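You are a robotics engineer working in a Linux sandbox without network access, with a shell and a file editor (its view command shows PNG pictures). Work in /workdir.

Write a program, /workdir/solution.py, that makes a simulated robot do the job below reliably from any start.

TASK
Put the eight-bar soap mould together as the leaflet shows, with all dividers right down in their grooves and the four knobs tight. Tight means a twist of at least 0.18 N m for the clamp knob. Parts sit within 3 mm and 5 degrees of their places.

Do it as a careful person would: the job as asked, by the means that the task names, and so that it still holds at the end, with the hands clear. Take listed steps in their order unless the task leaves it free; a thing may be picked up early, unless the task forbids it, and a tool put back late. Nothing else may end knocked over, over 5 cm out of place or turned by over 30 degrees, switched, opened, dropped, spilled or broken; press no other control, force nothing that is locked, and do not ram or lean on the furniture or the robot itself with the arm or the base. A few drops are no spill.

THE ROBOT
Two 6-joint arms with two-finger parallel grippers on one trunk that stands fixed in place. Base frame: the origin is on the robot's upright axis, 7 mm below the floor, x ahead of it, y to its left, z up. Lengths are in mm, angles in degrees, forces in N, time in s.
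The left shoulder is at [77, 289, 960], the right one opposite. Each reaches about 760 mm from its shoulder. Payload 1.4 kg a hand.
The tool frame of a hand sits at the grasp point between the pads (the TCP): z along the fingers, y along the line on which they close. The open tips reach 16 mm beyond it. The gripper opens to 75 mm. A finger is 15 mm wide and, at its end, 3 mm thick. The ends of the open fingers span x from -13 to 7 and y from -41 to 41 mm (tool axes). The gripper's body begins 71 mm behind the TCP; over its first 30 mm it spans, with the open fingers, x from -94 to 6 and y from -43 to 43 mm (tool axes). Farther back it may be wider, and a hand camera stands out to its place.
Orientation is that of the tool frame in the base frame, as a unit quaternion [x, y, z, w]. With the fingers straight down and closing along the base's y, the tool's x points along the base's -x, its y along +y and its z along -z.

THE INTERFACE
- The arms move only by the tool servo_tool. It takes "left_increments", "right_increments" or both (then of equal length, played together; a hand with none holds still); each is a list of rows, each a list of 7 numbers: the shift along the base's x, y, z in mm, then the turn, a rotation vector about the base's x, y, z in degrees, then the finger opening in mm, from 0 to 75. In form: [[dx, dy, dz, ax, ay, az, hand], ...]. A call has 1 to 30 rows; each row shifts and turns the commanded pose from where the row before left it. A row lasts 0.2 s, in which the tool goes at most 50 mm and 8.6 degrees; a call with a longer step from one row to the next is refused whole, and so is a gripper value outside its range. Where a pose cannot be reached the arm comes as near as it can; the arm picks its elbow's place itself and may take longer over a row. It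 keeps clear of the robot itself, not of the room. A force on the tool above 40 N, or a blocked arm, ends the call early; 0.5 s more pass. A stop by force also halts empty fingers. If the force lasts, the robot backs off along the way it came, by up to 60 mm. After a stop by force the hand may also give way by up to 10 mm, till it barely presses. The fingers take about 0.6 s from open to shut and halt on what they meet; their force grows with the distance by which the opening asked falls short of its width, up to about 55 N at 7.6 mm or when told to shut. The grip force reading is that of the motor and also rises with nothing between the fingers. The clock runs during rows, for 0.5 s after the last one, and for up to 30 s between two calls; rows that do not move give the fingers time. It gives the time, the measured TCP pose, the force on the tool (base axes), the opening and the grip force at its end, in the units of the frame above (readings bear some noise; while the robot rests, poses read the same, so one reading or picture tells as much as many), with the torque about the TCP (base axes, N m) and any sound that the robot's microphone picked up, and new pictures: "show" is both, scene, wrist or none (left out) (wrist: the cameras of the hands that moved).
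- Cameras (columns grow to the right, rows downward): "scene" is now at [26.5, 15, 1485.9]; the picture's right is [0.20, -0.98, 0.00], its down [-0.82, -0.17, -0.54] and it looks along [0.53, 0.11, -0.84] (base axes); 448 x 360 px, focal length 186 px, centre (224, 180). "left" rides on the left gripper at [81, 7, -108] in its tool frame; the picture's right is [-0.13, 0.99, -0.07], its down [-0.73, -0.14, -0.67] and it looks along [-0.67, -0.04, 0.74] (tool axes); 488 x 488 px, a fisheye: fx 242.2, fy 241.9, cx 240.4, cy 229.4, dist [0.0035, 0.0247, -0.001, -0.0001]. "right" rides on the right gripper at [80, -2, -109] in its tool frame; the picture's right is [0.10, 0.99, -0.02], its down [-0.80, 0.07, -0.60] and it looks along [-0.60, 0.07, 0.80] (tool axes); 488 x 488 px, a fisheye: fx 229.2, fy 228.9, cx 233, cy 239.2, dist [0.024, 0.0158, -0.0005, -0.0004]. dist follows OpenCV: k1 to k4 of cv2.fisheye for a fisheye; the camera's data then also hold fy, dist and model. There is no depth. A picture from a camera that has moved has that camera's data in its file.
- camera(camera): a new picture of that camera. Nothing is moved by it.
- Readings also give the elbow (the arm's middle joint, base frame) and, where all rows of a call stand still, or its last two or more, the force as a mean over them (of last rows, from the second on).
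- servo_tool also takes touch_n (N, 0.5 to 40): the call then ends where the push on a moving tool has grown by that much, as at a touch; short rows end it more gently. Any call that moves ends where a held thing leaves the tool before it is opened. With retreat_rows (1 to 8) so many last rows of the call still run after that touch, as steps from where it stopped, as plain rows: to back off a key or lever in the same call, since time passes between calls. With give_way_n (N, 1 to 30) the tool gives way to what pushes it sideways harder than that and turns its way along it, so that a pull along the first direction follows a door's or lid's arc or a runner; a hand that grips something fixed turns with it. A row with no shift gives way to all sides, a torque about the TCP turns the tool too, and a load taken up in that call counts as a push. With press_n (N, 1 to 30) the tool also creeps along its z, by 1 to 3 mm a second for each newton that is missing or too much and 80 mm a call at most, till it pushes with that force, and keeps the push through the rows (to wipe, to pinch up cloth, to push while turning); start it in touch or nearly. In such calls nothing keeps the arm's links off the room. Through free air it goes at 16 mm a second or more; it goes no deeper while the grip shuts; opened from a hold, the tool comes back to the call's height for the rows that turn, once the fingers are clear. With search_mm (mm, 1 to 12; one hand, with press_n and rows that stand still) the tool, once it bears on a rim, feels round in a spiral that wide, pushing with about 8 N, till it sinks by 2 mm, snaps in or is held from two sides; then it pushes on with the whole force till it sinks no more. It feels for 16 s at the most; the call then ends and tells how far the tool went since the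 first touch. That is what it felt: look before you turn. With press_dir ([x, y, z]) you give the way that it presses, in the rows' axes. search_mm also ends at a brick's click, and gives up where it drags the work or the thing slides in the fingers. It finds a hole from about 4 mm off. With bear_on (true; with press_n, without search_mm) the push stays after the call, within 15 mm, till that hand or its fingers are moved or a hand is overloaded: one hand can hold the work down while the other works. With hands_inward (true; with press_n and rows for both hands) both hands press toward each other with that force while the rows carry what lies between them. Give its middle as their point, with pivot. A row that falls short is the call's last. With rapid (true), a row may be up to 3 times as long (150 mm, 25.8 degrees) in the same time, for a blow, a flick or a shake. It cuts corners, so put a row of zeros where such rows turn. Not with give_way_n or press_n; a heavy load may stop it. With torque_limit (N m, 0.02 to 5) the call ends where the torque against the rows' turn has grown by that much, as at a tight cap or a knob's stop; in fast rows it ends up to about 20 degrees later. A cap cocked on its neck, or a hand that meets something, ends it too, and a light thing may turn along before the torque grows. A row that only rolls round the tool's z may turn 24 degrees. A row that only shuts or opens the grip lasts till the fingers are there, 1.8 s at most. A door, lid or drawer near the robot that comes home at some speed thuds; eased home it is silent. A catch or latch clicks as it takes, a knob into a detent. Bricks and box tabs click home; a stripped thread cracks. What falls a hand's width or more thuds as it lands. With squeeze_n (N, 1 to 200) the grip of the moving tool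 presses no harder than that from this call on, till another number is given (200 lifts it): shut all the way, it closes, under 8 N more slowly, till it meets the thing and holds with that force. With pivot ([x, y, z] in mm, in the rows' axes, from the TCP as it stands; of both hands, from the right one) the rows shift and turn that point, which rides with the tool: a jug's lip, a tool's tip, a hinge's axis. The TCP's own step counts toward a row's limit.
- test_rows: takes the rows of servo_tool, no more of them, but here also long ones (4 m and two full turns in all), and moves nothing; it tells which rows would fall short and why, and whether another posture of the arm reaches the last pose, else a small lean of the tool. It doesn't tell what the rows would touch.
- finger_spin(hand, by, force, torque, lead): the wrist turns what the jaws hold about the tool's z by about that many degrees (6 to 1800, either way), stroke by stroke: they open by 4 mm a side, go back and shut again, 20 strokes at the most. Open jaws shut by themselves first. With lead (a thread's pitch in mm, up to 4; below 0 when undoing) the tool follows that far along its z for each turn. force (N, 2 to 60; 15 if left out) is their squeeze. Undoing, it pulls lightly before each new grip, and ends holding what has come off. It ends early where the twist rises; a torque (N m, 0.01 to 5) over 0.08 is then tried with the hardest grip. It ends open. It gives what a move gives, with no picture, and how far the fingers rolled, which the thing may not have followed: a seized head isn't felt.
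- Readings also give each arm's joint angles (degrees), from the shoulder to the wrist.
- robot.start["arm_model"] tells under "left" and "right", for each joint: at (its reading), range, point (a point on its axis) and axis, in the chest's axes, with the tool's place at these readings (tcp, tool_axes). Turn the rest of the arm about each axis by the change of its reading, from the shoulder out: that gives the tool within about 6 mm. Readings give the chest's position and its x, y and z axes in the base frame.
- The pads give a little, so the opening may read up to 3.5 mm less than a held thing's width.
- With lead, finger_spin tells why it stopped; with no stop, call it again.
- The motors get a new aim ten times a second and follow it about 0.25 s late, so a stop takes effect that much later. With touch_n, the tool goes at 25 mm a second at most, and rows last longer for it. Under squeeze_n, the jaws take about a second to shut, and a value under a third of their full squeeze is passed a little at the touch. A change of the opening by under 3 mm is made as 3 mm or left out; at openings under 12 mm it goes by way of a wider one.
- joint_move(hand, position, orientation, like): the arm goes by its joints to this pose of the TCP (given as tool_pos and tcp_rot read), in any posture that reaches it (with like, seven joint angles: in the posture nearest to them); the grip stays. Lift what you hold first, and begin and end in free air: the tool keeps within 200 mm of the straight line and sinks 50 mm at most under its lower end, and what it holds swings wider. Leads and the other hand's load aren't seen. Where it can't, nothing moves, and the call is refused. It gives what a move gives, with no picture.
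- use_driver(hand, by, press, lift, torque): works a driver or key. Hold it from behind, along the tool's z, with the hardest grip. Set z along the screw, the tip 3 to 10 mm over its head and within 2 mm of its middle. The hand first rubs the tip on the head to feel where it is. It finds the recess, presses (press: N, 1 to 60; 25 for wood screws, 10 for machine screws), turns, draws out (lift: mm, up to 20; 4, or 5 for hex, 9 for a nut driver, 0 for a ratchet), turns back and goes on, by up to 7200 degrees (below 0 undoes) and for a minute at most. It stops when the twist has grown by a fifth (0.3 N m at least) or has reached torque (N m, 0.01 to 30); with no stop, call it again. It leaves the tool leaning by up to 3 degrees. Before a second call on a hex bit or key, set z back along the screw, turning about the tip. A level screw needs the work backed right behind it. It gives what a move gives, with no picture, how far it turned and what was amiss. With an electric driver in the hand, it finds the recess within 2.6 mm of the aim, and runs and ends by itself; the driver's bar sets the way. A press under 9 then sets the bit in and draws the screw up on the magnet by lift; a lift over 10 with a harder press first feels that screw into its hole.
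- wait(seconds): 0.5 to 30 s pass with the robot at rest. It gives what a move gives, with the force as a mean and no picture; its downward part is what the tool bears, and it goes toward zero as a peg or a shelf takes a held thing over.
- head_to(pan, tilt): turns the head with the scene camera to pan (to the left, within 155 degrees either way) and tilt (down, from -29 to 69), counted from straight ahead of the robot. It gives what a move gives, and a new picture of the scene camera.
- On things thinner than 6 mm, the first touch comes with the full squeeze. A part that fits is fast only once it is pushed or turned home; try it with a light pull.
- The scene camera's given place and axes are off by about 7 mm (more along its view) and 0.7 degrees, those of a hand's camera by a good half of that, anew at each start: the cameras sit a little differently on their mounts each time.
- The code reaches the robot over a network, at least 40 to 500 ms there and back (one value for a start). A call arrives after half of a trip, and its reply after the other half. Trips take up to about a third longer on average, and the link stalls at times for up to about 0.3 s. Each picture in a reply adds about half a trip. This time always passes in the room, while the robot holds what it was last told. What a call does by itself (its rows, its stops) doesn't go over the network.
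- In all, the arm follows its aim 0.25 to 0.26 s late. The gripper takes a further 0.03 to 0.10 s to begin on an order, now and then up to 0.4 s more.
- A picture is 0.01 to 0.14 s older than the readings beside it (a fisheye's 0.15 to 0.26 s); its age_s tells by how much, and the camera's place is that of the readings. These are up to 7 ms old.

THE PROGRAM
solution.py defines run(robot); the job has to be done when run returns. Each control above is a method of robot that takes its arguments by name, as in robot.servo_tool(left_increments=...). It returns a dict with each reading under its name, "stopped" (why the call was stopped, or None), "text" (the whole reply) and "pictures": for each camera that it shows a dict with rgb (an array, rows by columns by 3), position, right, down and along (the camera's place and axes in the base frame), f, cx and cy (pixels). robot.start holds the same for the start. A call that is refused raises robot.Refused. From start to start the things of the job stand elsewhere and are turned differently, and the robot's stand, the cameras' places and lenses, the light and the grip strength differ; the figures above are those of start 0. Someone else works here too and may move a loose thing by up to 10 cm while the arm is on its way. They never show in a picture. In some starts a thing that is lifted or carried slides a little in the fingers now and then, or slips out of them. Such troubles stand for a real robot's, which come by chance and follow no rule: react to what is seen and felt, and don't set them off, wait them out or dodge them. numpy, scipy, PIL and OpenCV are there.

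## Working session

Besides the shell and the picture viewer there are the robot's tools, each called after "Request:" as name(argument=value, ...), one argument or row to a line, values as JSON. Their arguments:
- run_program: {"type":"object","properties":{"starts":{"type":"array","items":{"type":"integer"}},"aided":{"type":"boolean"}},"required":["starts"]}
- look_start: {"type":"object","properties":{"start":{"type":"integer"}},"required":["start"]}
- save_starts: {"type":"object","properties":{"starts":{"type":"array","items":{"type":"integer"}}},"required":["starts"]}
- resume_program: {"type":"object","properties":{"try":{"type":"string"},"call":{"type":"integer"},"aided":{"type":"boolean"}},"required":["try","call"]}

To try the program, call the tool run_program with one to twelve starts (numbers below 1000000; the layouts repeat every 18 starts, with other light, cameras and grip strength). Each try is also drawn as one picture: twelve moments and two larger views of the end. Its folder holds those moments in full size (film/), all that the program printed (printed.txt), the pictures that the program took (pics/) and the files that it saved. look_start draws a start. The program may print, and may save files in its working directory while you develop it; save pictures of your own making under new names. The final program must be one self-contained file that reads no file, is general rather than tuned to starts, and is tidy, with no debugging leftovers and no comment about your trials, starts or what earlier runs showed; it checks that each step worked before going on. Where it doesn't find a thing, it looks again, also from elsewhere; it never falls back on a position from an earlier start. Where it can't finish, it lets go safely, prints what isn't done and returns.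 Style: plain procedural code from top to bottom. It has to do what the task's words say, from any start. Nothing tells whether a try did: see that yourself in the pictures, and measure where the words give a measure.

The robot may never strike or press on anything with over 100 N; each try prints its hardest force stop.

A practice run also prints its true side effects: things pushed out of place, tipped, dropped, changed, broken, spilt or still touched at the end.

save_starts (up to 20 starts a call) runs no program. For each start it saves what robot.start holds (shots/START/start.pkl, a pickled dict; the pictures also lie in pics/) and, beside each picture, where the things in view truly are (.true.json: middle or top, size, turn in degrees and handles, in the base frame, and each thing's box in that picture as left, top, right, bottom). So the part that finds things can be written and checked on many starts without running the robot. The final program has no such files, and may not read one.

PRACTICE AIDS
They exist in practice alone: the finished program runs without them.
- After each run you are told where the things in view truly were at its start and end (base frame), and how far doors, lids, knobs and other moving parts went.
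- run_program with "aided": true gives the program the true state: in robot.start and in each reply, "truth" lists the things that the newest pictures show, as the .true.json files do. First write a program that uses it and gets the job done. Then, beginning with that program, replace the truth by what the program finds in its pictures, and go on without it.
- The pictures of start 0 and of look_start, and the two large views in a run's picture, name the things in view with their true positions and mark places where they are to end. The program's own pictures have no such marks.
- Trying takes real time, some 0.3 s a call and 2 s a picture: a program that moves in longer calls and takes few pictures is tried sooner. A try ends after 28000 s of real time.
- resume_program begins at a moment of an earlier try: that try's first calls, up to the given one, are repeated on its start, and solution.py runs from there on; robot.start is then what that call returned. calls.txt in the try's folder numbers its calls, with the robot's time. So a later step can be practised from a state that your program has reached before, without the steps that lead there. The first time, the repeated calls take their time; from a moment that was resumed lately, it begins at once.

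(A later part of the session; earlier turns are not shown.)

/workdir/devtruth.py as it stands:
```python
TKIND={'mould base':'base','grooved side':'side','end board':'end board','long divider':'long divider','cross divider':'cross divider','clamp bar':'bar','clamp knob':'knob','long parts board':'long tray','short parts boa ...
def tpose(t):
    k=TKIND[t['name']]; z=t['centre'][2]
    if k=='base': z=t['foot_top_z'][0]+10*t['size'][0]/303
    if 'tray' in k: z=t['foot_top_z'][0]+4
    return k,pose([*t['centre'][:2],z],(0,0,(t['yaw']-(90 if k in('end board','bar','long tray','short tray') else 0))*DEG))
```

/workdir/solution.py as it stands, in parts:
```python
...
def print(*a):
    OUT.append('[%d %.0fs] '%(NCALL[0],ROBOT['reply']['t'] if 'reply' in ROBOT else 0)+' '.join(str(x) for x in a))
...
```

```bash
cd /workdir && cat src/h_skills.py
```

```text
# ---------------------------------------------------------------- taking and putting

BASE_MOVED = "the base is not where it was"
TIGHT = 0.32  # N m, as read with the wrist's friction in it


def hover(hand, T, height):
    """Travel to a pose that far over T, or as high over it as the arm gets."""
    q, room = reach(hand, np.array([raised(T, h) for h in np.linspace(height, 0, 10)]))
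    if room.max() < 0:
        raise Trouble("the arm does not reach that far")
    travel(hand, q[np.argmax(room >= min(room.max(), 3 * DEG))])


def look_at_part(hand, name, doubt, offset=None):
    """Look at a loose part that may be off by doubt. Gives the view, or None if other things hide the part in it."""
    kind = BODY[name]["kind"]
    loosen(name, np.multiply(doubt, [0.6, 1, 0.1, 0.5, 1, 5] if kind == "knob" else 1))
    if tilt(kind, place(name)) > 8 * DEG:
        loosen(name, np.multiply(doubt, [0, 0, 1, 4, 10 if kind == "knob" else 1, 0]))
    view = look(hand) if offset is None else look_from(hand, place(name)[:3, 3], offset)
    if shows(view, name):
        return view
    if offset is None and view["backing"].get(name, (0, 0))[1] < 30:
        return None
    raise Trouble(f"the {kind} is not where it was")


def look_at_base(hand, view=None):
    """Make sure of the base's place, in a new view or in the one just taken."""
    view = view or look(hand)
    if not shows(view, "base"):
        loosen("base", [6, 6, 0.3, 0.03, 0.03, 2])
        doubt_arm(hand, 6)
        frame = [name for name in family("base") if "divider" not in name]
        if not shows(study(view), "base") and not match(view, frame, "base", 0.52):
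            raise Trouble(BASE_MOVED)
    watch_seated(view)
    return view


def watch_seated(view):
    """A seated board that view after view fails to show has to be seen to again."""
    for name in family("base"):
        body, (share, count) = BODY[name], view["backing"].get(name, (0, 0))
        if count >= 40 and body.get("home") and body["kind"] != "knob":
            body["trust"] = 0.7 * body.get("trust", 0.75) + 0.3 * share
            if body["trust"] < 0.35:
                body.update(home=False, trust=0.75)


def look_at_load(hand, slip=1.0, wider=(), offset=None):
    """Look at the held part, which may have slid in the fingers by about slip mm and degrees, or by a wider doubt.

    With an offset, it is the other hand that looks, from there.
    """
    name, frame, ways = load_of(hand), tool(hand), np.array([1, 0.1, 1, 0.1, 1, 0.1])
    if BODY[name]["kind"] == "knob":  # a picture hardly tells its distance, so it shifts mostly across the view
        frame, ways[1:3] = frame @ spin(1, -33 * DEG), 0.3
        pin(name)
    loosen(name, slip * ways, frame)
    view = look(hand) if offset is None else look_from(OTHER[hand], place(name)[:3, 3], offset)
    for doubt in wider:
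        share, cov = view["backing"].get(name, (0, 0)), COV.copy()
        if share[0] < 0.6:
            loosen(name, np.where(ways == 1, doubt, 4 * ways), frame)
            if not match(view, [name], name, max(share[0] + 0.1, enough(name) + 0.08)):
                COV[:], view["backing"][name] = cov, share
    return view


def inspect_load(hand, slip=3.0):
    """Look at a held board from the side, as its own hand sees it only edge-on. Tells whether it was made out."""
    name, other, seen = load_of(hand), OTHER[hand], False
    for height in (130, 170, 210) if BODY[name]["kind"] != "knob" else ():
        toward = unit((ARM[other]["root"] - place(name)[:3, 3]) * [1, 1, 0])
        across = tool(hand)[:3, 1] * np.sign(tool(hand)[:3, 1] @ toward)
        with contextlib.suppress(Trouble):
            seen = shows(look_at_load(hand, slip, (7, 14), 110 * across + 120 * toward + height * UP), name)
        if seen:
            break
    park(other)
    return seen


def check_load(hand):
    """See how a part that has just been taken sits in the fingers."""
    name = load_of(hand)
    if not shows(look_at_load(hand, 1.5, (4, 12)), name) and not inspect_load(hand):
        put_away(hand)
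        raise Trouble(f"the {name} does not sit in the fingers as it should")


def shut_on(hand, name):
    """Close the fingers on a part; it then lies square between them."""
    grip = inv(place(name)) @ tool(hand)
    width = float(grip_width(BODY[name]["kind"], grip))
    close_gently(hand, width)
    if not max(width - 4.5, 1.0) < ARM[hand]["width"] < width + 2.5:
        raise Trouble(f"the fingers did not close on the {name}")
    ARM[hand]["held width"] = ARM[hand]["width"]
    attach(name, hand)
    skew = np.abs(grip[1:3, 1]).min() / DEG
    loosen(name, [1, 4, 0.7 + skew / 5, 4 + skew, 1.5, 4], tool(hand))
    square_up(hand, name)


def square_up(hand, name):
    """Learn that a held part lies flat against the pads."""
    T = inv(tool(hand)) @ place(name)
    turn = spin(2, np.arctan2(-T[1, 0], T[1, 1]) if BODY[name]["kind"] == "knob" else 0)
    T = T @ turn
    axis = np.argmax(np.abs(T[1, :3]))
    square = nudge(T, np.r_[0, -T[1, 3], 0, np.cross(T[:3, axis] * np.sign(T[1, axis]), (0, 1, 0))])
    doubt = np.array([np.inf] * 3 + [0.7] * 3)
    doubt[axis], doubt[3 + axis] = 0.7, np.inf
    set_place(name, place(name) @ turn, hand)
    assume(name, tool(hand) @ square, hand, doubt)
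    set_place(name, place(name) @ inv(turn), hand)


def take(name, hand, grip):
    """Pick a part up."""
    kind = BODY[name]["kind"]
    BODY[name]["suspect"] = True
    park(OTHER[hand])
    ARM[hand]["opening"] = 75.0
    hover(hand, place(name) @ grip, 75)
    view = look_at_part(hand, name, [5, 3, 2, 1.5, 0.5, 1.5])
    if not view:
        view = look_at_part(hand, name, np.zeros(6), 190 * UP)
        hover(hand, place(name) @ grip, 75)
    check_way_round(view, name)
    T, width = place(name) @ grip, float(grip_width(kind, grip))
    slacks = np.array([8.0, 6, 5, 4, 3, 2])
    room = finger_room(np.tile(shift(z=5) @ T, (6, 1, 1)), width + 2 * slacks, solids([name]))
    ARM[hand]["opening"] = width + 2 * slacks[np.argmax(np.minimum(room, slacks))]
    corners = apply(place(name), lattice((-1, 1), (-1, 1), (-1, 1)) * half_size(name)) - T[:3, 3]
    above = min((corners @ (raised(T, 1) - T)[:3, 3]).max() + 28, 45)
    glide(hand, raised(T, above))
    look_at_part(hand, name, [1, 1, 0.3, 0.3, 0.1, 0.5])
    T = place(name) @ grip
    trim(hand, raised(T, above - 2), 1.5)
    glide(hand, T, 5)
    if trim(hand, T, 3.5 if kind in ("side", "end board") else 1.2, tries=1) > 5:
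        raise Trouble(f"the fingers did not get round the {name}")
    if np.ptp(corners[:, 2]) < 8:
        q = np.repeat(postures(hand, [shift(z=-1) @ T]), 6, 0)
        tremble(hand, q, np.linspace(1.5, 0.5, 6), bend_for(hand, q, -2 * UP))
    elif tool(hand)[2, 3] - T[2, 3] > 0.2 * np.ptp(corners[:, 2]):
        ease_to(hand, shift(z=-1) @ T)
    shut_on(hand, name)
    on_mould = np.all(np.abs(apply(inv(place("base")), [T[:3, 3]])[0, :2]) < half_size("base")[:2])
    if not on_mould:
        ARM[hand]["free spot"] = T[:2, 3]
    lift(hand, 80 if on_mould else 60, 8)
    check_load(hand)
    BODY[name]["suspect"] = False


def check_way_round(view, name):
    kind = BODY[name]["kind"]
    T, margin = right_way_round([view], kind, place(name), list(layout([name, *FURNISHINGS]).values()))
    if margin > 1.2 and T[:3, 2] @ place(name)[:3, 2] < 0:
        set_place(name, T, BODY[name]["parent"])
        raise Trouble(f"the {kind} is the other way round")


def tool_for(hand, name, T):
    """The tool pose that brings a held part to T."""
    return T @ inv(place(name)) @ tool(hand)


def let_go(hand, name, parent):
    relax(hand)
    attach(name, parent)
    set_fingers(hand, max(ARM[hand]["width"] + 10, 13))
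    loosen(name, [1.5, 1.5, 2, 2, 1, 1])
    jostle()
    lift(hand, 55)
    set_fingers(hand, 75)


def rest(hand, name, spot):
    """Stand a part down on the mould for a new grip."""
    on_base = inv(place("base")) @ spot
    hover(hand, tool_for(hand, name, spot), 95)
    look_at_base(hand, look_at_load(hand, 2, (5, 12)))
    glide(hand, tool_for(hand, name, shift(z=10) @ place("base") @ on_base))
    glide(hand, tool_for(hand, name, shift(z=-2.5) @ place("base") @ on_base), 3, free=False)
    let_go(hand, name, None)
    look(hand)


def put_away(hand):
    """Lay the load down where this hand last took something, or else by the tray on its side."""
    name, tray = load_of(hand), place(FURNISHINGS[HANDS.index(hand)])[:2, 3]
    attitude = levelled(BODY[name]["kind"], place(name))
    attitude[:3, 3] = 0, 0, np.abs(attitude[2, :3]) @ half_size(name)
    moves, (middles, radii) = lattice((0, -40, 40), (0, -40, 40), range(-180, 180, 15)), thing_balls(name)
    out = tray - ARM[hand]["root"][:2]
    T = hand_pose((*(tray - 50 * unit(out)), bench() + 50), np.arctan2(out[1], out[0]), 15 * DEG)
    for x, y in (tray, ARM[hand].get("free spot", tray)):
        spots = np.array([pose((x + dx, y + dy, levels()[1] + 1), (0, 0, a * DEG)) @ attitude for dx, dy, a in moves])
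        room = clearance(apply(shift(z=8) @ spots, middles), radii, solids([name]), 8.0)
        cost = access(hand, name, spots, (inv(place(name)) @ tool(hand))[None], 50)[:, 0] - room + norm(moves) / 40
        if cost.min() < np.inf:
            T = tool_for(hand, name, spots[cost.argmin()])
    park(OTHER[hand])
    hover(hand, T, 70)
    glide(hand, T, 6, free=False)
    let_go(hand, name, None)
    lose(name)


def hand_over(hand, name, spot, grip):
    """Pass a part to the other hand."""
    taker = OTHER[hand]
    travel(hand, postures(hand, [tool_for(hand, name, spot)])[0])
    look_at_load(hand, 2, (5, 12))
    ARM[taker]["opening"] = 75.0
    travel(taker, postures(taker, [place(name) @ grip @ shift(z=-45)])[0])
    look(taker)
    ARM[taker]["opening"] = min(float(grip_width(BODY[name]["kind"], grip)) + 18, 75)
    glide(taker, place(name) @ grip, 6)
    trim(taker, place(name) @ grip, 1.5, tries=2)
    if norm(gap(tool(taker), place(name) @ grip)[:3]) > 8:
        raise Trouble("the hands did not meet")
    shut_on(taker, name)
    set_fingers(hand, ARM[hand]["width"] + 18)
    glide(hand, tool(hand) @ shift(z=-45), 8)
    park(hand)
    check_load(taker)


def stud_grip(hand, tip, move):
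    """The best tool pose for holding a stud while the base makes that move, and its cost."""
    out = tip - ARM[hand]["root"]
    angles = lattice(np.arange(-40, 41, 20) * DEG, np.arange(0, 41, 8) * DEG, [0])
    poses = np.array([hand_pose(tip - 14 * UP, np.arctan2(out[1], out[0]) / 2 + yaw, lean) for yaw, lean, _ in angles])
    cost = strain(hand, poses, 50) + strain(hand, move @ poses, 50) + np.sum(angles ** 2, 1)
    cost[ball_gap(*arm_balls(hand, reach(hand, poses)[0], 30), *arm_balls(OTHER[hand])) < 25] = np.inf
    return poses[cost.argmin()], cost.min()


def draw_base(goal):
    """Slide the base to goal by its two nearest studs, one in each hand."""
    move = goal @ inv(place("base"))
    tips = apply(place("base"), STUDS * scale())
    near = sorted(np.argsort(tips[:, 0])[:2], key=lambda i: -tips[i, 1])
    holds, leads = {}, {}
    for hand in HANDS:
        park(hand)
    for hand, i in zip(HANDS, near):
        T, cost = stud_grip(hand, tips[i], move)
        if np.isfinite(cost):
            on_base = inv(place("base")) @ T
            ARM[hand]["opening"] = 30.0
            hover(hand, T, 50)
            look_at_base(hand)
            glide(hand, place("base") @ on_base, 8)
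            trim(hand, place("base") @ on_base, 2.0, tries=1)
            set_fingers(hand, 0)
            set_fingers(hand, 0)
            if ARM[hand]["width"] < 2:
                raise Trouble("the fingers did not close on a stud")
            holds[hand] = inv(place("base")) @ tool(hand)
            leads[hand] = bend_for(hand, joints(hand), 2.5 * unit(gap(T, move @ T)[:3]))
    start = place("base")
    step = gap(start, move @ start)
    for share in [*eased((norm(step[:3]) + 150 * norm(step[3:])) / 9), *np.ones(12)]:
        for hand, hold in holds.items():
            q = postures(hand, [nudge(start, step * share) @ hold])[0]
            follow(hand, [(joints(hand) + q) / 2, q], leads[hand])
            leads[hand] = np.clip(leads[hand] + 0.7 * (q - joints(hand)), -10 * DEG, 10 * DEG)
        if all(norm((tool(hand) - move @ start @ hold)[:2, 3]) < 2.5 for hand, hold in holds.items()):
            break
    for hand, hold in holds.items():
        relax(hand)
        set_fingers(hand, 30)
    set_place("base", move @ start, None)
    loosen("base", [10, 10, 0.3, 0.03, 0.03, 4])
    for hand in holds:
        lift(hand, 50)
        park(hand)
    find_base_again()


# ---------------------------------------------------------------- seating parts

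def line_up(hand, name, goal, within):
    """Bring a held part to goal(), by the pictures."""
    ends = half_size(name) * [(-1, 0, -1), (1, 0, -1)]
    for attempt in range(5):
        ease_to(hand, tool_for(hand, name, goal()))
        if attempt in (0, 3):
            look_at_base(hand, look_at_load(hand, 0.4))
        if norm((apply(place(name), ends) - apply(goal(), ends)) * [1, 1, 0.2]).max() < within + 0.3 * attempt:
            break


def feel_down(hand, name, T, top, bottom, size, force=0.0, rows=29):
    """Lower a held part from top to bottom mm over T, trembling and circling by up to size mm; look at a board."""
    k = np.arange(1, rows + 1)
    swell = size * np.minimum(k / (0.7 * rows), 1) * np.minimum((rows - k) / 3, 1)
    phase = k * 0.55 + RNG.uniform(0, 2 * np.pi)
    twist = np.sin(k * 0.95) * 0.6 / max(half_size(name)[0], 80)
    steps = np.c_[0.7 * np.sin(phase), np.cos(phase), 0 * k, 0 * k, 0 * k, twist] * swell[:, None]
    grip = inv(place(name)) @ tool(hand)
    path = postures(hand, [shift(z=z) @ T @ pose(step[:3], step[3:]) @ grip
                           for z, step in zip(np.linspace(top, bottom, rows), steps)])
    push = bend_for(hand, path, -force * UP) * np.interp(k, (0, rows / 2, rows - 2, rows), (0, 1, 1, 0))[:, None]
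    tremble(hand, path, 1.3 * np.minimum((rows + 1 - k) / 4, 1), push)
    jostle()
    if BODY[name]["kind"] != "knob":
        doubt_arm(hand, 2)
        look_at_load(hand, 1 + force / 10, (4, 10))


def home_pose(name, seat):
    """A part's pose in a seat, the same way round as it is now."""
    goals = seat_pose(seat) @ twins(BODY[name]["kind"])
    return goals[np.einsum("nij,ij->n", goals[:, :3, :3], place(name)[:3, :3]).argmax()]


def misfit(name, seat):
    """How far each end of a part is from its seat on the base: sideways, and upward."""
    goal, T = home_pose(name, seat), place(name)
    ends = half_size(name) * [(-1, 0, 0), (1, 0, 0)] * (BODY[name]["kind"] != "knob")
    miss = apply(T, ends) - apply(goal, ends)
    return norm(miss[:, :2]) + 100 * (np.sum(goal[:3, :3] * T[:3, :3]) < 2.9), miss[:, 2]


def confine(name):
    """Learn that a part in its grooves or on its studs can be off in height alone."""
    if has_entered(name, BODY[name]["seat"]):
        doubt = [0.6, 0.6, np.inf, 1, np.inf, np.inf if "knob" in name else 0.4]
        assume(name, home_pose(name, BODY[name]["seat"]), "base", doubt)


def has_entered(name, seat):
    """Whether a part is on its studs or in its grooves with both ends."""
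    kind, (aside, heights) = BODY[name]["kind"], misfit(name, seat)
    depths = ENTRY[kind] * scale() - heights
    return aside.max() < (7.5 if kind == "knob" else 4.5) and depths.min() > 3 and depths.mean() > 4.5


def wriggle_in(hand, name, T):
    """Feel a board into its seat from T, at the seat's mouth. Tells whether it has entered."""
    seat, entry = BODY[name]["seat"], ENTRY[BODY[name]["kind"]] * scale()
    on_base, drift = inv(place("base")) @ T, np.zeros(2)
    for top, size, force in ((3, 2.0, 0), (-5, 3.5, 2), (-6, 1.5, 6)):
        if force > 5 and misfit(name, seat)[1].max() > entry - 1:
            break
        feel_down(hand, name, shift(*-drift) @ place("base") @ on_base, top, -9, size, force)
        inspect_load(hand, 1.5)
        if has_entered(name, seat):
            return True
        drift += 0.7 * (place(name) - place("base") @ on_base)[:2, 3].clip(-4, 4)
    return False


def push_home(hand, name, over):
    """Slide a held board down to over(0), its pose in its seat. Tells whether both its ends are indeed in."""
    kind, seat = BODY[name]["kind"], BODY[name]["seat"]
    entry = ENTRY[kind] * scale()
    feel_down(hand, name, over(0), entry - 8, -3, 0.5, 8 if "divider" in kind else 3, rows=int(9 + entry / 4))
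    if misfit(name, seat)[1].mean() > 0.27 * entry:
        inspect_load(hand)
        if not has_entered(name, seat):
            return False
    for force in (8, 14, 20):
        heights = misfit(name, seat)[1]
        if heights.mean() < 2.0 or np.ptp(heights) > 8:
            break
        feel_down(hand, name, over(0), heights.mean(), -1, 0.7, force, rows=14)
    return True


def bear_on_tip(hand, name, T):
    """Set a held knob on its stud's tip at T, circle there under a light push, then push straight down."""
    k = np.arange(29)
    radii, phases = np.interp(k, (11, 21, 27), (0, 4.5, 0)), 0.7 * k + RNG.uniform(0, 2 * np.pi)
    steps = np.c_[radii * np.cos(phases), radii * np.sin(phases), np.interp(k, (4, 8), (6, 0))]
    path = postures(hand, [tool_for(hand, name, pose(step) @ T) for step in steps])
    push = bend_for(hand, path, -UP)
    softness = (tool(hand, path[-1]) - tool(hand, path[-1] + push[-1]))[2, 3]
    push *= np.interp(k, (8, 13), (0, np.clip(12 / softness, 2.6, 6)))[:, None]
    tremble(hand, path, np.interp(k, (0, 8, 25, 28), (1.6, 1.3, 1.3, 0.4)), push)
    miss = (place(name) - T)[:3, 3]
    if miss[2] > -6:
        feel_down(hand, name, shift(*0.5 * miss[:2]) @ T, -6, -12, 1.5, rows=16)


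def is_on_stud(hand, name):
    """Whether a held knob has sunk and stands a light tug, as one beside its stud does not."""
    seat, before = BODY[name]["seat"], place(name)
    aside, heights = misfit(name, seat)
    if aside.max() > 7 or heights.max() > ENTRY["knob"] * scale() - 4.5:
        return False
    path, away = np.tile(joints(hand), (8, 1)), unit((before - seat_pose(seat))[:3, 3] * [1, 1, 0])
    tremble(hand, path, np.linspace(1.5, 0.6, 8), bend_for(hand, path, 1.7 * away))
    if (place(name) - before)[:3, 3] @ away > 4:
        return False
    set_place(name, pose((seat_pose(seat) - before)[:3, 3] * [0.8, 0.8, 0]) @ place(name), hand)
    return True


def dab_on(hand, name, T, spacing):
    """Try a knob at T and at spots that far apart round it, till it sinks onto its stud. Tells whether it has."""
    ahead = unit(np.cross(tool(hand)[:3, 1], UP))
    drift = tool(hand)[:3, 2] * [1.5, 1.5, 0]  # a leaning hand slides on as it lands
    for along, across in ((0, 0), (0.3, 0), (1, 0), (-0.3, 0.9), (-0.3, -0.9), (-1.2, 0)):
        spot = pose(spacing * (along * ahead + across * np.cross(UP, ahead))) @ T
        bear_on_tip(hand, name, pose(-drift) @ spot)
        if is_on_stud(hand, name):
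            return True
        miss = (place(name) - spot)[:3, 3] * [1, 1, 0]
        drift += 0.7 * miss * (norm(miss) < 7)
    return False


def start_thread(hand, name):
    """Give a knob that has sunk onto its stud a first turn, as far as the hand gets with it."""
    middle, turns = place(name)[:3, 3], np.arange(1, 19) * -8 * DEG
    poses = pose(middle - 2 * UP) @ spin(2, turns) @ pose(-middle) @ tool(hand)
    room = finger_room(shift(z=7) @ poses, np.full(len(poses), 42.0), solids([name]))
    count = np.cumprod((room > 1) & np.isfinite(strain(hand, poses, 30))).sum()
    if count:
        follow(hand, postures(hand, poses[:count]))


def seat_part(hand, name, spot):
    """Put a held part onto its studs or into its grooves, and push it home."""
    kind = BODY[name]["kind"]
    on_base, entry = inv(place("base")) @ spot, ENTRY[kind] * scale()
    seat = BODY[name]["seat"] = min(SEATS[kind], key=lambda other: norm((seat_pose(other) - spot)[:3, 3]))

    def over(height):
        return shift(z=height) @ place("base") @ on_base

    park(OTHER[hand])
    hover(hand, tool_for(hand, name, over(entry + 12)), 35)
    jostle()
    look_at_base(hand, look_at_load(hand, 2, (5, 12)))
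    inspect_load(hand)
    for attempt, spacing in enumerate((3.0, 4.2, 2.0, 3.6)):
        glide(hand, tool_for(hand, name, over(entry + 8)), 8)
        if attempt:
            look_at_load(hand, 3, (6, 12))
            inspect_load(hand)
        line_up(hand, name, lambda: over(entry + 6), 1.3)
        if kind == "knob":
            entered = dab_on(hand, name, over(entry), spacing)
        else:
            entered = wriggle_in(hand, name, over(entry)) and push_home(hand, name, over)
        if entered:
            break
    else:
        BODY[name]["failures"] = BODY[name].get("failures", 0) + 1
        raise Trouble(f"the {kind} did not go in")
    if kind == "knob":
        start_thread(hand, name)
    let_go(hand, name, "base")


def knob_height(hand, name, expected):
    """How high a knob on its stud is over its seat, as far as a new picture tells; else as high as expected."""
    seat = BODY[name]["seat"]
    set_place(name, shift(z=expected) @ seat_pose(seat), "base")
    assume(name, place(name), "base", [0.3, 0.3, 0.3, 0.5, 0.5, np.inf])
    loosen(name, [0.3, 0.3, 2.5, 0.5, 0.5, 20])
    jostle(2.0)
    return misfit(name, seat)[1].mean() if shows(look_at_base(hand), name) else expected


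def measure_seated(hand, name, closely):
    """Look at a part on the base; gives the height of each end over its seat."""
    seat = BODY[name]["seat"]
    for attempt in range(int(closely), 4):
        if attempt > 1:
            set_place(name, seat_pose(seat), "base")
        if attempt:
            hand = nearer_hand(place(name)[:3, 3] + (0, 80 * SIGN[hand], 0))
            park(OTHER[hand])
            loosen(name, [1, 0.7, 2 * attempt ** 2, 1, attempt, 20 if "knob" in name else 0.4])
        confine(name)
        view = look_from(hand, place(name)[:3, 3], RNG.normal(size=3) * 30 + (-90, 0, 190)) if attempt else None
        if shows(look_at_base(hand, view), name) and has_entered(name, seat):
            return misfit(name, seat)[1]
    lose(name)
    raise Trouble(f"the {name} is not in its seat")


def press_on(name, end, force):
    """Press a seated part down with shut fingers, toward its end -1 or 1 or in between."""
    T = place(name)
    spot = T[:3, 3] + T[:3, 0] * end * 0.66 * half_size(name)[0] + half_size(name)[2] * UP
    angles = lattice(np.arange(0, 360, 15) * DEG, np.arange(0, 41, 8) * DEG, [0])
    poses = np.array([hand_pose(spot, heading(T) + yaw, lean) @ shift(-min(1 + 20 * lean, 4), 0, -16)
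                      for yaw, lean, _ in angles])
    cost = np.array([strain(hand, poses, 45) for hand in HANDS]) + 4 * angles[:, 1] ** 2 + np.cos(angles[:, 0]) ** 2
    cost[:, finger_room(shift(z=4) @ poses, np.zeros(len(poses)), solids([name])) < 2] = np.inf
    if np.isinf(cost.min()):
        raise Trouble(f"no hand can press the {name} down")
    i, j = np.unravel_index(cost.argmin(), cost.shape)
    hand, on_part = HANDS[i], inv(T) @ poses[j]
    park(OTHER[hand])
    ARM[hand]["opening"] = 0.0
    hover(hand, poses[j], 35)
    look_at_base(hand)
    T = place(name) @ on_part
    glide(hand, shift(z=7) @ T, 8)
    trim(hand, shift(z=5) @ T, 1.3)
    path = postures(hand, [shift(z=z) @ T for z in np.linspace(3, -3, 16)])
    push = bend_for(hand, path, -force * UP) * np.linspace(-0.4, 1.2, 16).clip(0, 1)[:, None]
    tremble(hand, path, np.linspace(1.3, 0.6, 16), push)
    relax(hand)
    lift(hand, 50)
    set_fingers(hand, 75)
    loosen(name, [0.7, 0.5, 2 + 0.5 * misfit(name, BODY[name]["seat"])[1].max(), 0.5, 2, 0.3])
    jostle()
    return hand


def check_seated(name):
    """See that a part is right down in its seat, and press it there if it is not."""
    hand = min(HANDS, key=lambda other: norm((tool(other) - place(name))[:3, 3]))
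    slack = 1.2 if "divider" in name else 2.0
    heights = measure_seated(hand, name, norm((tool(hand) - place(name))[:3, 3]) > 220)
    if slack < heights.max() < 2.5:
        heights = measure_seated(hand, name, True)
    for force in (12, 18, 24, 30, 30):
        if heights.max() < slack:
            break
        rocks = "cross" in name and np.ptp(heights) < 8  # it then turns on the long divider like a seesaw
        hand = press_on(name, np.clip((heights[1] - heights[0]) / 2, -1, 1) * (0.25 if rocks else 1), force)
        before, heights = heights, measure_seated(hand, name, False)
        if before.sum() - heights.sum() < 1:
            slack = min(slack + 0.7, 3)
            if heights.max() > slack:
                heights = measure_seated(hand, name, True)
    if heights.max() > 3:
        raise Trouble(f"the {name} does not go down")
    if "divider" not in name:
        level = shift(z=-heights.mean()) @ levelled(BODY[name]["kind"], place(name))
        assume(name, level, "base", [np.inf, np.inf, 0.2, np.inf, 0.1, np.inf])


# ---------------------------------------------------------------- the knobs

def best_stroke(name, seat):
    """The hand and lean with which a knob can be turned farthest in one grip, and the headings from and to."""
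    yaws, leans = np.arange(-300, 301, 6) * DEG, np.arange(0, 41, 5) * DEG
    best = (0.0,)
    for lean in leans:
        poses = np.array([knob_grip(seat, 3, yaw, lean) for yaw in yaws])
        clear = finger_room(shift(z=4) @ poses, np.full(len(yaws), 44.0), solids([name])) > 3
        for hand in HANDS:
            runs = ndimage.label(clear & (reach(hand, poses)[1] > 5 * DEG))[0]
            for run in ndimage.find_objects(runs):
                span = yaws[run]
                best = max(best, (np.ptp(span) * (1 - 0.6 * lean), hand, lean, span[-1], span[0]))
    if best[0] < 20 * DEG:
        raise Trouble("no hand can turn the knob")
    return best[1:]


def knob_grip(seat, height, yaw, lean):
    """The tool pose for gripping a knob that is height mm over its seat."""
    tips = 16 * np.cos(lean) + 6 * np.sin(lean)
    point = seat_pose(seat)[:3, 3] + (height - 4.5 * scale() + tips) * UP
    return hand_pose(point, yaw, lean) @ shift(2 + 6 * np.sin(lean))


def tighten(name):
    """Screw a knob down, stroke by stroke, till it holds against the twist that makes it tight."""
    seat, wide = BODY[name]["seat"], 32 * scale() + 12
    hand, lean, first, last = best_stroke(name, seat)
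    middle = (first + last) / 2

    def yaw():
        T = tool(hand)
        return middle + (np.arctan2(-T[0, 1], T[1, 1]) - middle + np.pi) % (2 * np.pi) - np.pi

    def turn(start, end, speed, **options):
        yaws = start + (end - start) * eased(abs(end - start) / (speed * DEG))
        return follow(hand, postures(hand, [knob_grip(seat, height, a, lean) for a in yaws]), rapid=True, **options)

    def grip_at(angle, check):
        set_fingers(hand, wide)
        turn(yaw(), angle, 20)
        if check:
            loosen(name, [0.5, 0.5, 1.5, 1, 1, 20])
            jostle()
            look_at_base(hand)
        trim(hand, knob_grip(seat, height, angle, lean), 2.5, tries=1)
        set_fingers(hand, 0, squeeze_n=20)
        if ARM[hand]["width"] > 32 * scale():
            set_fingers(hand, 0)
        if not 24 * scale() < ARM[hand]["width"] < 33 * scale():
            BODY[name]["suspect"] = True
            raise Trouble("the fingers did not close on the knob")

    def holds_twist():
        if yaw() - last < 0.25 * (first - last):
            grip_at(middle + 0.2 * (first - last), True)
        set_fingers(hand, 0, squeeze_n=200)
        steps = np.arange(yaw(), last, -10 * DEG)[:7]
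        for count, (start, end) in enumerate(zip(steps, steps[1:])):
            turn(start, end, 6)
            twist = ROBOT["reply"][f"{hand}_wrist_torque"][2]
            if twist >= TIGHT or (count and twist < 0.12):
                return twist >= TIGHT
        return False

    if BODY[name].pop("suspect", False):
        measure_seated(hand, name, True)
    park(OTHER[hand])
    ARM[hand]["opening"] = 75.0
    hover(hand, knob_grip(seat, 5, middle, lean), 35)
    height = np.clip(knob_height(hand, name, np.clip(misfit(name, seat)[1].mean(), 0, 5)) - 1, 0, 5)
    set_fingers(hand, wide)
    glide(hand, knob_grip(seat, height, middle, lean), 8)
    for stroke in range(int(12 * 2 * np.pi / (first - last))):
        grip_at(first, stroke % 4 == 0)
        free = turn(yaw(), last, 16, torque_limit=0.22)
        height = max(height - (first - yaw()) / (2 * np.pi), 0)
        if not free and holds_twist():
            break
    else:
        BODY[name]["suspect"] = True
        raise Trouble("the knob does not come tight")
    relax(hand)
    set_fingers(hand, wide, squeeze_n=200)
    lift(hand, 45)
    set_fingers(hand, 75)
    if knob_height(hand, name, 0) > 3.5:
        raise Trouble("the knob is not down on the bar")
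```

```bash
cd /workdir && cat build.py; sed -n 1,40p src/a_geom.py; sed -n 1,75p src/b_shapes.py; wc src/*.py
```

```text
import glob,sys
s='\n\n'.join(open(f).read().strip('\n')+'\n' for f in sorted(glob.glob('/workdir/src/*.py')))
if sys.argv[1:]!=['final']:
    s+='\n\n'+open('/workdir/devtruth.py').read()+open('/workdir/devh.py').read()+''.join(open(f).read() for f in sys.argv[1:])
open('/workdir/solution.py','w').write(s); compile(s,'solution.py','exec'); print(len(s.split('\n')),'lines')
"""Assemble the eight-bar soap mould with two arms.

Lengths are in mm, angles in radians unless a name says degrees, poses are 4x4 matrices.
"""
import contextlib
import itertools
import re

import cv2
import numpy as np
from scipy import ndimage
from scipy.spatial.transform import Rotation

HANDS = ("left", "right")
OTHER = {"left": "right", "right": "left"}
SIGN = {"left": 1.0, "right": -1.0}
DEG = np.pi / 180
UP = np.array([0.0, 0.0, 1.0])
RNG = np.random.default_rng(1)

ROBOT = {}  # the robot and its latest readings
ARM = {hand: {} for hand in HANDS}  # each arm's build, command and load
WHITE = {}  # how each camera renders white
BODY = {}  # the things on the bench, by name
LAST_SEEN = {}  # where to look first for a part of each kind


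class Trouble(Exception):
    """A step did not work out."""


# ---------------------------------------------------------------- poses

def pose(p=(0, 0, 0), turn=(0, 0, 0)):
    """Pose from a position and a rotation vector."""
    T = np.eye(4)
    T[:3, :3] = cv2.Rodrigues(np.array(turn, float))[0]
    T[:3, 3] = p
    return T

# ---------------------------------------------------------------- the kit's shapes
# At nominal size; the kit's true scale is measured. Each thing's origin is its middle, with x along its
# length, y toward its grooved face and z up. An edge sample is a point, a direction and, for the outline
# of a round stud, a sideways offset.

STUDS = np.array([(x, y, 79.0) for x in (-128.6, 128.6) for y in (-90.0, 90.0)])  # their tips, on the base
LINER = np.array([107.4, 81.0, 10.2])  # a corner of the white liner, on the base
LEAFLET_LEAN = 35 * DEG
COUNT = {"base": 1, "side": 2, "end board": 2, "long divider": 1, "cross divider": 3, "bar": 2, "knob": 4,
         "long tray": 1, "short tray": 1, "leaflet": 1}
FURNISHINGS = ("long tray", "short tray", "leaflet")
NAMES = {kind: [f"{kind} {i + 1}" if n > 1 else kind for i in range(n)] for kind, n in COUNT.items()}


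def line(a, b, spacing=4.0, offset=0.0):
    a, b = np.array(a, float), np.array(b, float)
    n = max(1, int(norm(b - a) / spacing))
    return np.c_[a + np.outer((np.arange(n) + 0.5) / n, b - a), np.tile([*unit(b - a), offset], (n, 1))]


def ring(x, y, z, radius, n=10, lobes=0.0):
    """A level ring, with six lobes of that height."""
    a = np.arange(n) * 2 * np.pi / n
    here, ahead = ((radius + lobes * np.cos(6 * b))[:, None] * np.c_[np.cos(b), np.sin(b), 0 * b]
                   for b in (a, a + 0.01))
    return np.c_[here + (x, y, z), unit(ahead - here), 0 * a]


def board(size, cuts=(), depth=0.0, axis=1, sign=1, spacing=4.0):
    """A board with cuts (place, width) of one depth in the face that looks along sign * axis."""
    half = np.array(size, float) / 2
    length, face, other = half[0], sign * half[axis], half[3 - axis]
    floor = face - sign * depth

    def point(x, across, along):
        return (x, across, along) if axis == 1 else (x, along, across)

    outline = [(length, face), (length, -face), (-length, -face), (-length, face)]
    stops, marks = [-length], []
    for x, width in cuts:
        a, b = x - width / 2, x + width / 2
        outline += [(a, face), (a, floor), (b, floor), (b, face)]
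        stops += [a, b]
        marks += [(*point(x, (face + floor) / 2, h), width) for h in (-other, other)]
        marks += [(*point(x, face, share * other), width) for share in (-0.6, 0, 0.6)]
    edges = []
    for a, b in zip(outline, outline[1:] + outline[:1]):
        for p, q in [(point(*a, h), point(*b, h)) for h in (-other, other)] + [(point(*a, -other), point(*a, other))]:
            edges.append(line(p, q, spacing / 2 if p[1] != q[1] else spacing))
    boxes = [(point(-length, -face, -other), point(length, floor, other))]
    if cuts:
        boxes += [(point(a, -face, -other), point(b, face, other))
                  for a, b in np.reshape(stops + [length], (-1, 2))]
    return dict(half=half, edges=np.vstack(edges), marks=np.reshape(marks, (-1, 4)), boxes=np.sort(boxes, 1),
                solids=np.array([[-half, half]]))


def make_shapes():
    narrow = [(-54.7, 5.3), (0, 5.3), (54.7, 5.3)]
    shapes = {"base": board((302.2, 216.2, 18)),
              "side": board((287, 18, 45), [(-113.4, 13.4), *narrow, (113.4, 13.4)], 5),
              "end board": board((170.4, 12, 45), [(0, 5.2)], 4),
              "long divider": board((221, 4, 44), narrow, 22.6, axis=2),
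              "cross divider": board((170.2, 4, 44), [(0, 5.4)], 22.6, axis=2, sign=-1),
              "bar": board((208, 32, 10)),
              "knob": board((30, 30, 18)),
              "long tray": board((303, 232, 8), spacing=8),
              "short tray": board((252, 232, 8), spacing=8),
              "leaflet": board((420, 2, 315), spacing=10)}
    more = {"side": [ring(x, 0, z, 3.7) for x in (-128.6, 128.6) for z in (-22.5, 22.5)],
            "bar": [ring(x, 0, z, 3.7) for x in (-90, 90) for z in (-5, 5)],
            "base": [line((x, y, 12), (x, y, z - 3), offset=r) for x, y, z in STUDS for r in (-2.9, 2.9)]}
    corners = LINER * [(1, 1, 1), (-1, 1, 1), (-1, -1, 1), (1, -1, 1)]
    more["base"] += [line(corners[i - 1], corners[i]) for i in range(4)]
    for kind, edges in more.items():
   176    931   6340 src/a_geom.py
   121   1013   6541 src/b_shapes.py
   203   1106   8273 src/c_belief.py
   339   2237  17069 src/d_vision.py
   323   1876  14910 src/e_motion.py
   503   3461  25451 src/f_find.py
   243   1733  12379 src/g_plan.py
   639   3808  28847 src/h_skills.py
   139    544   5066 src/i_job.py
  2686  16709 124876 total
```

```bash
cd /workdir; awk 'length>120' src/*.py; python build.py final && python -m pyflakes solution.py 2>&1 | head; python - <<'E'
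import re,ast
s=open('/workdir/solution.py').read()
for n in re.findall(r'^def (\w+)',s,re.M)+re.findall(r'^([A-Z_]+) =',s,re.M):
    if len(re.findall(r'\b%s\b'%n,s))<2: print('unused',n)
print([l for l in s.split('\n') if re.search(r'print\(|open\(|truth|pickle|\bstart \d|trial',l)])
E
```

```text
2703 lines
python3.13: No module named pyflakes
['            print("Trouble:", trouble)', '        print("Giving up:", trouble)', '            print(f"Not done: {COUNT[kind] - finished(kind)} x {kind}")']
```

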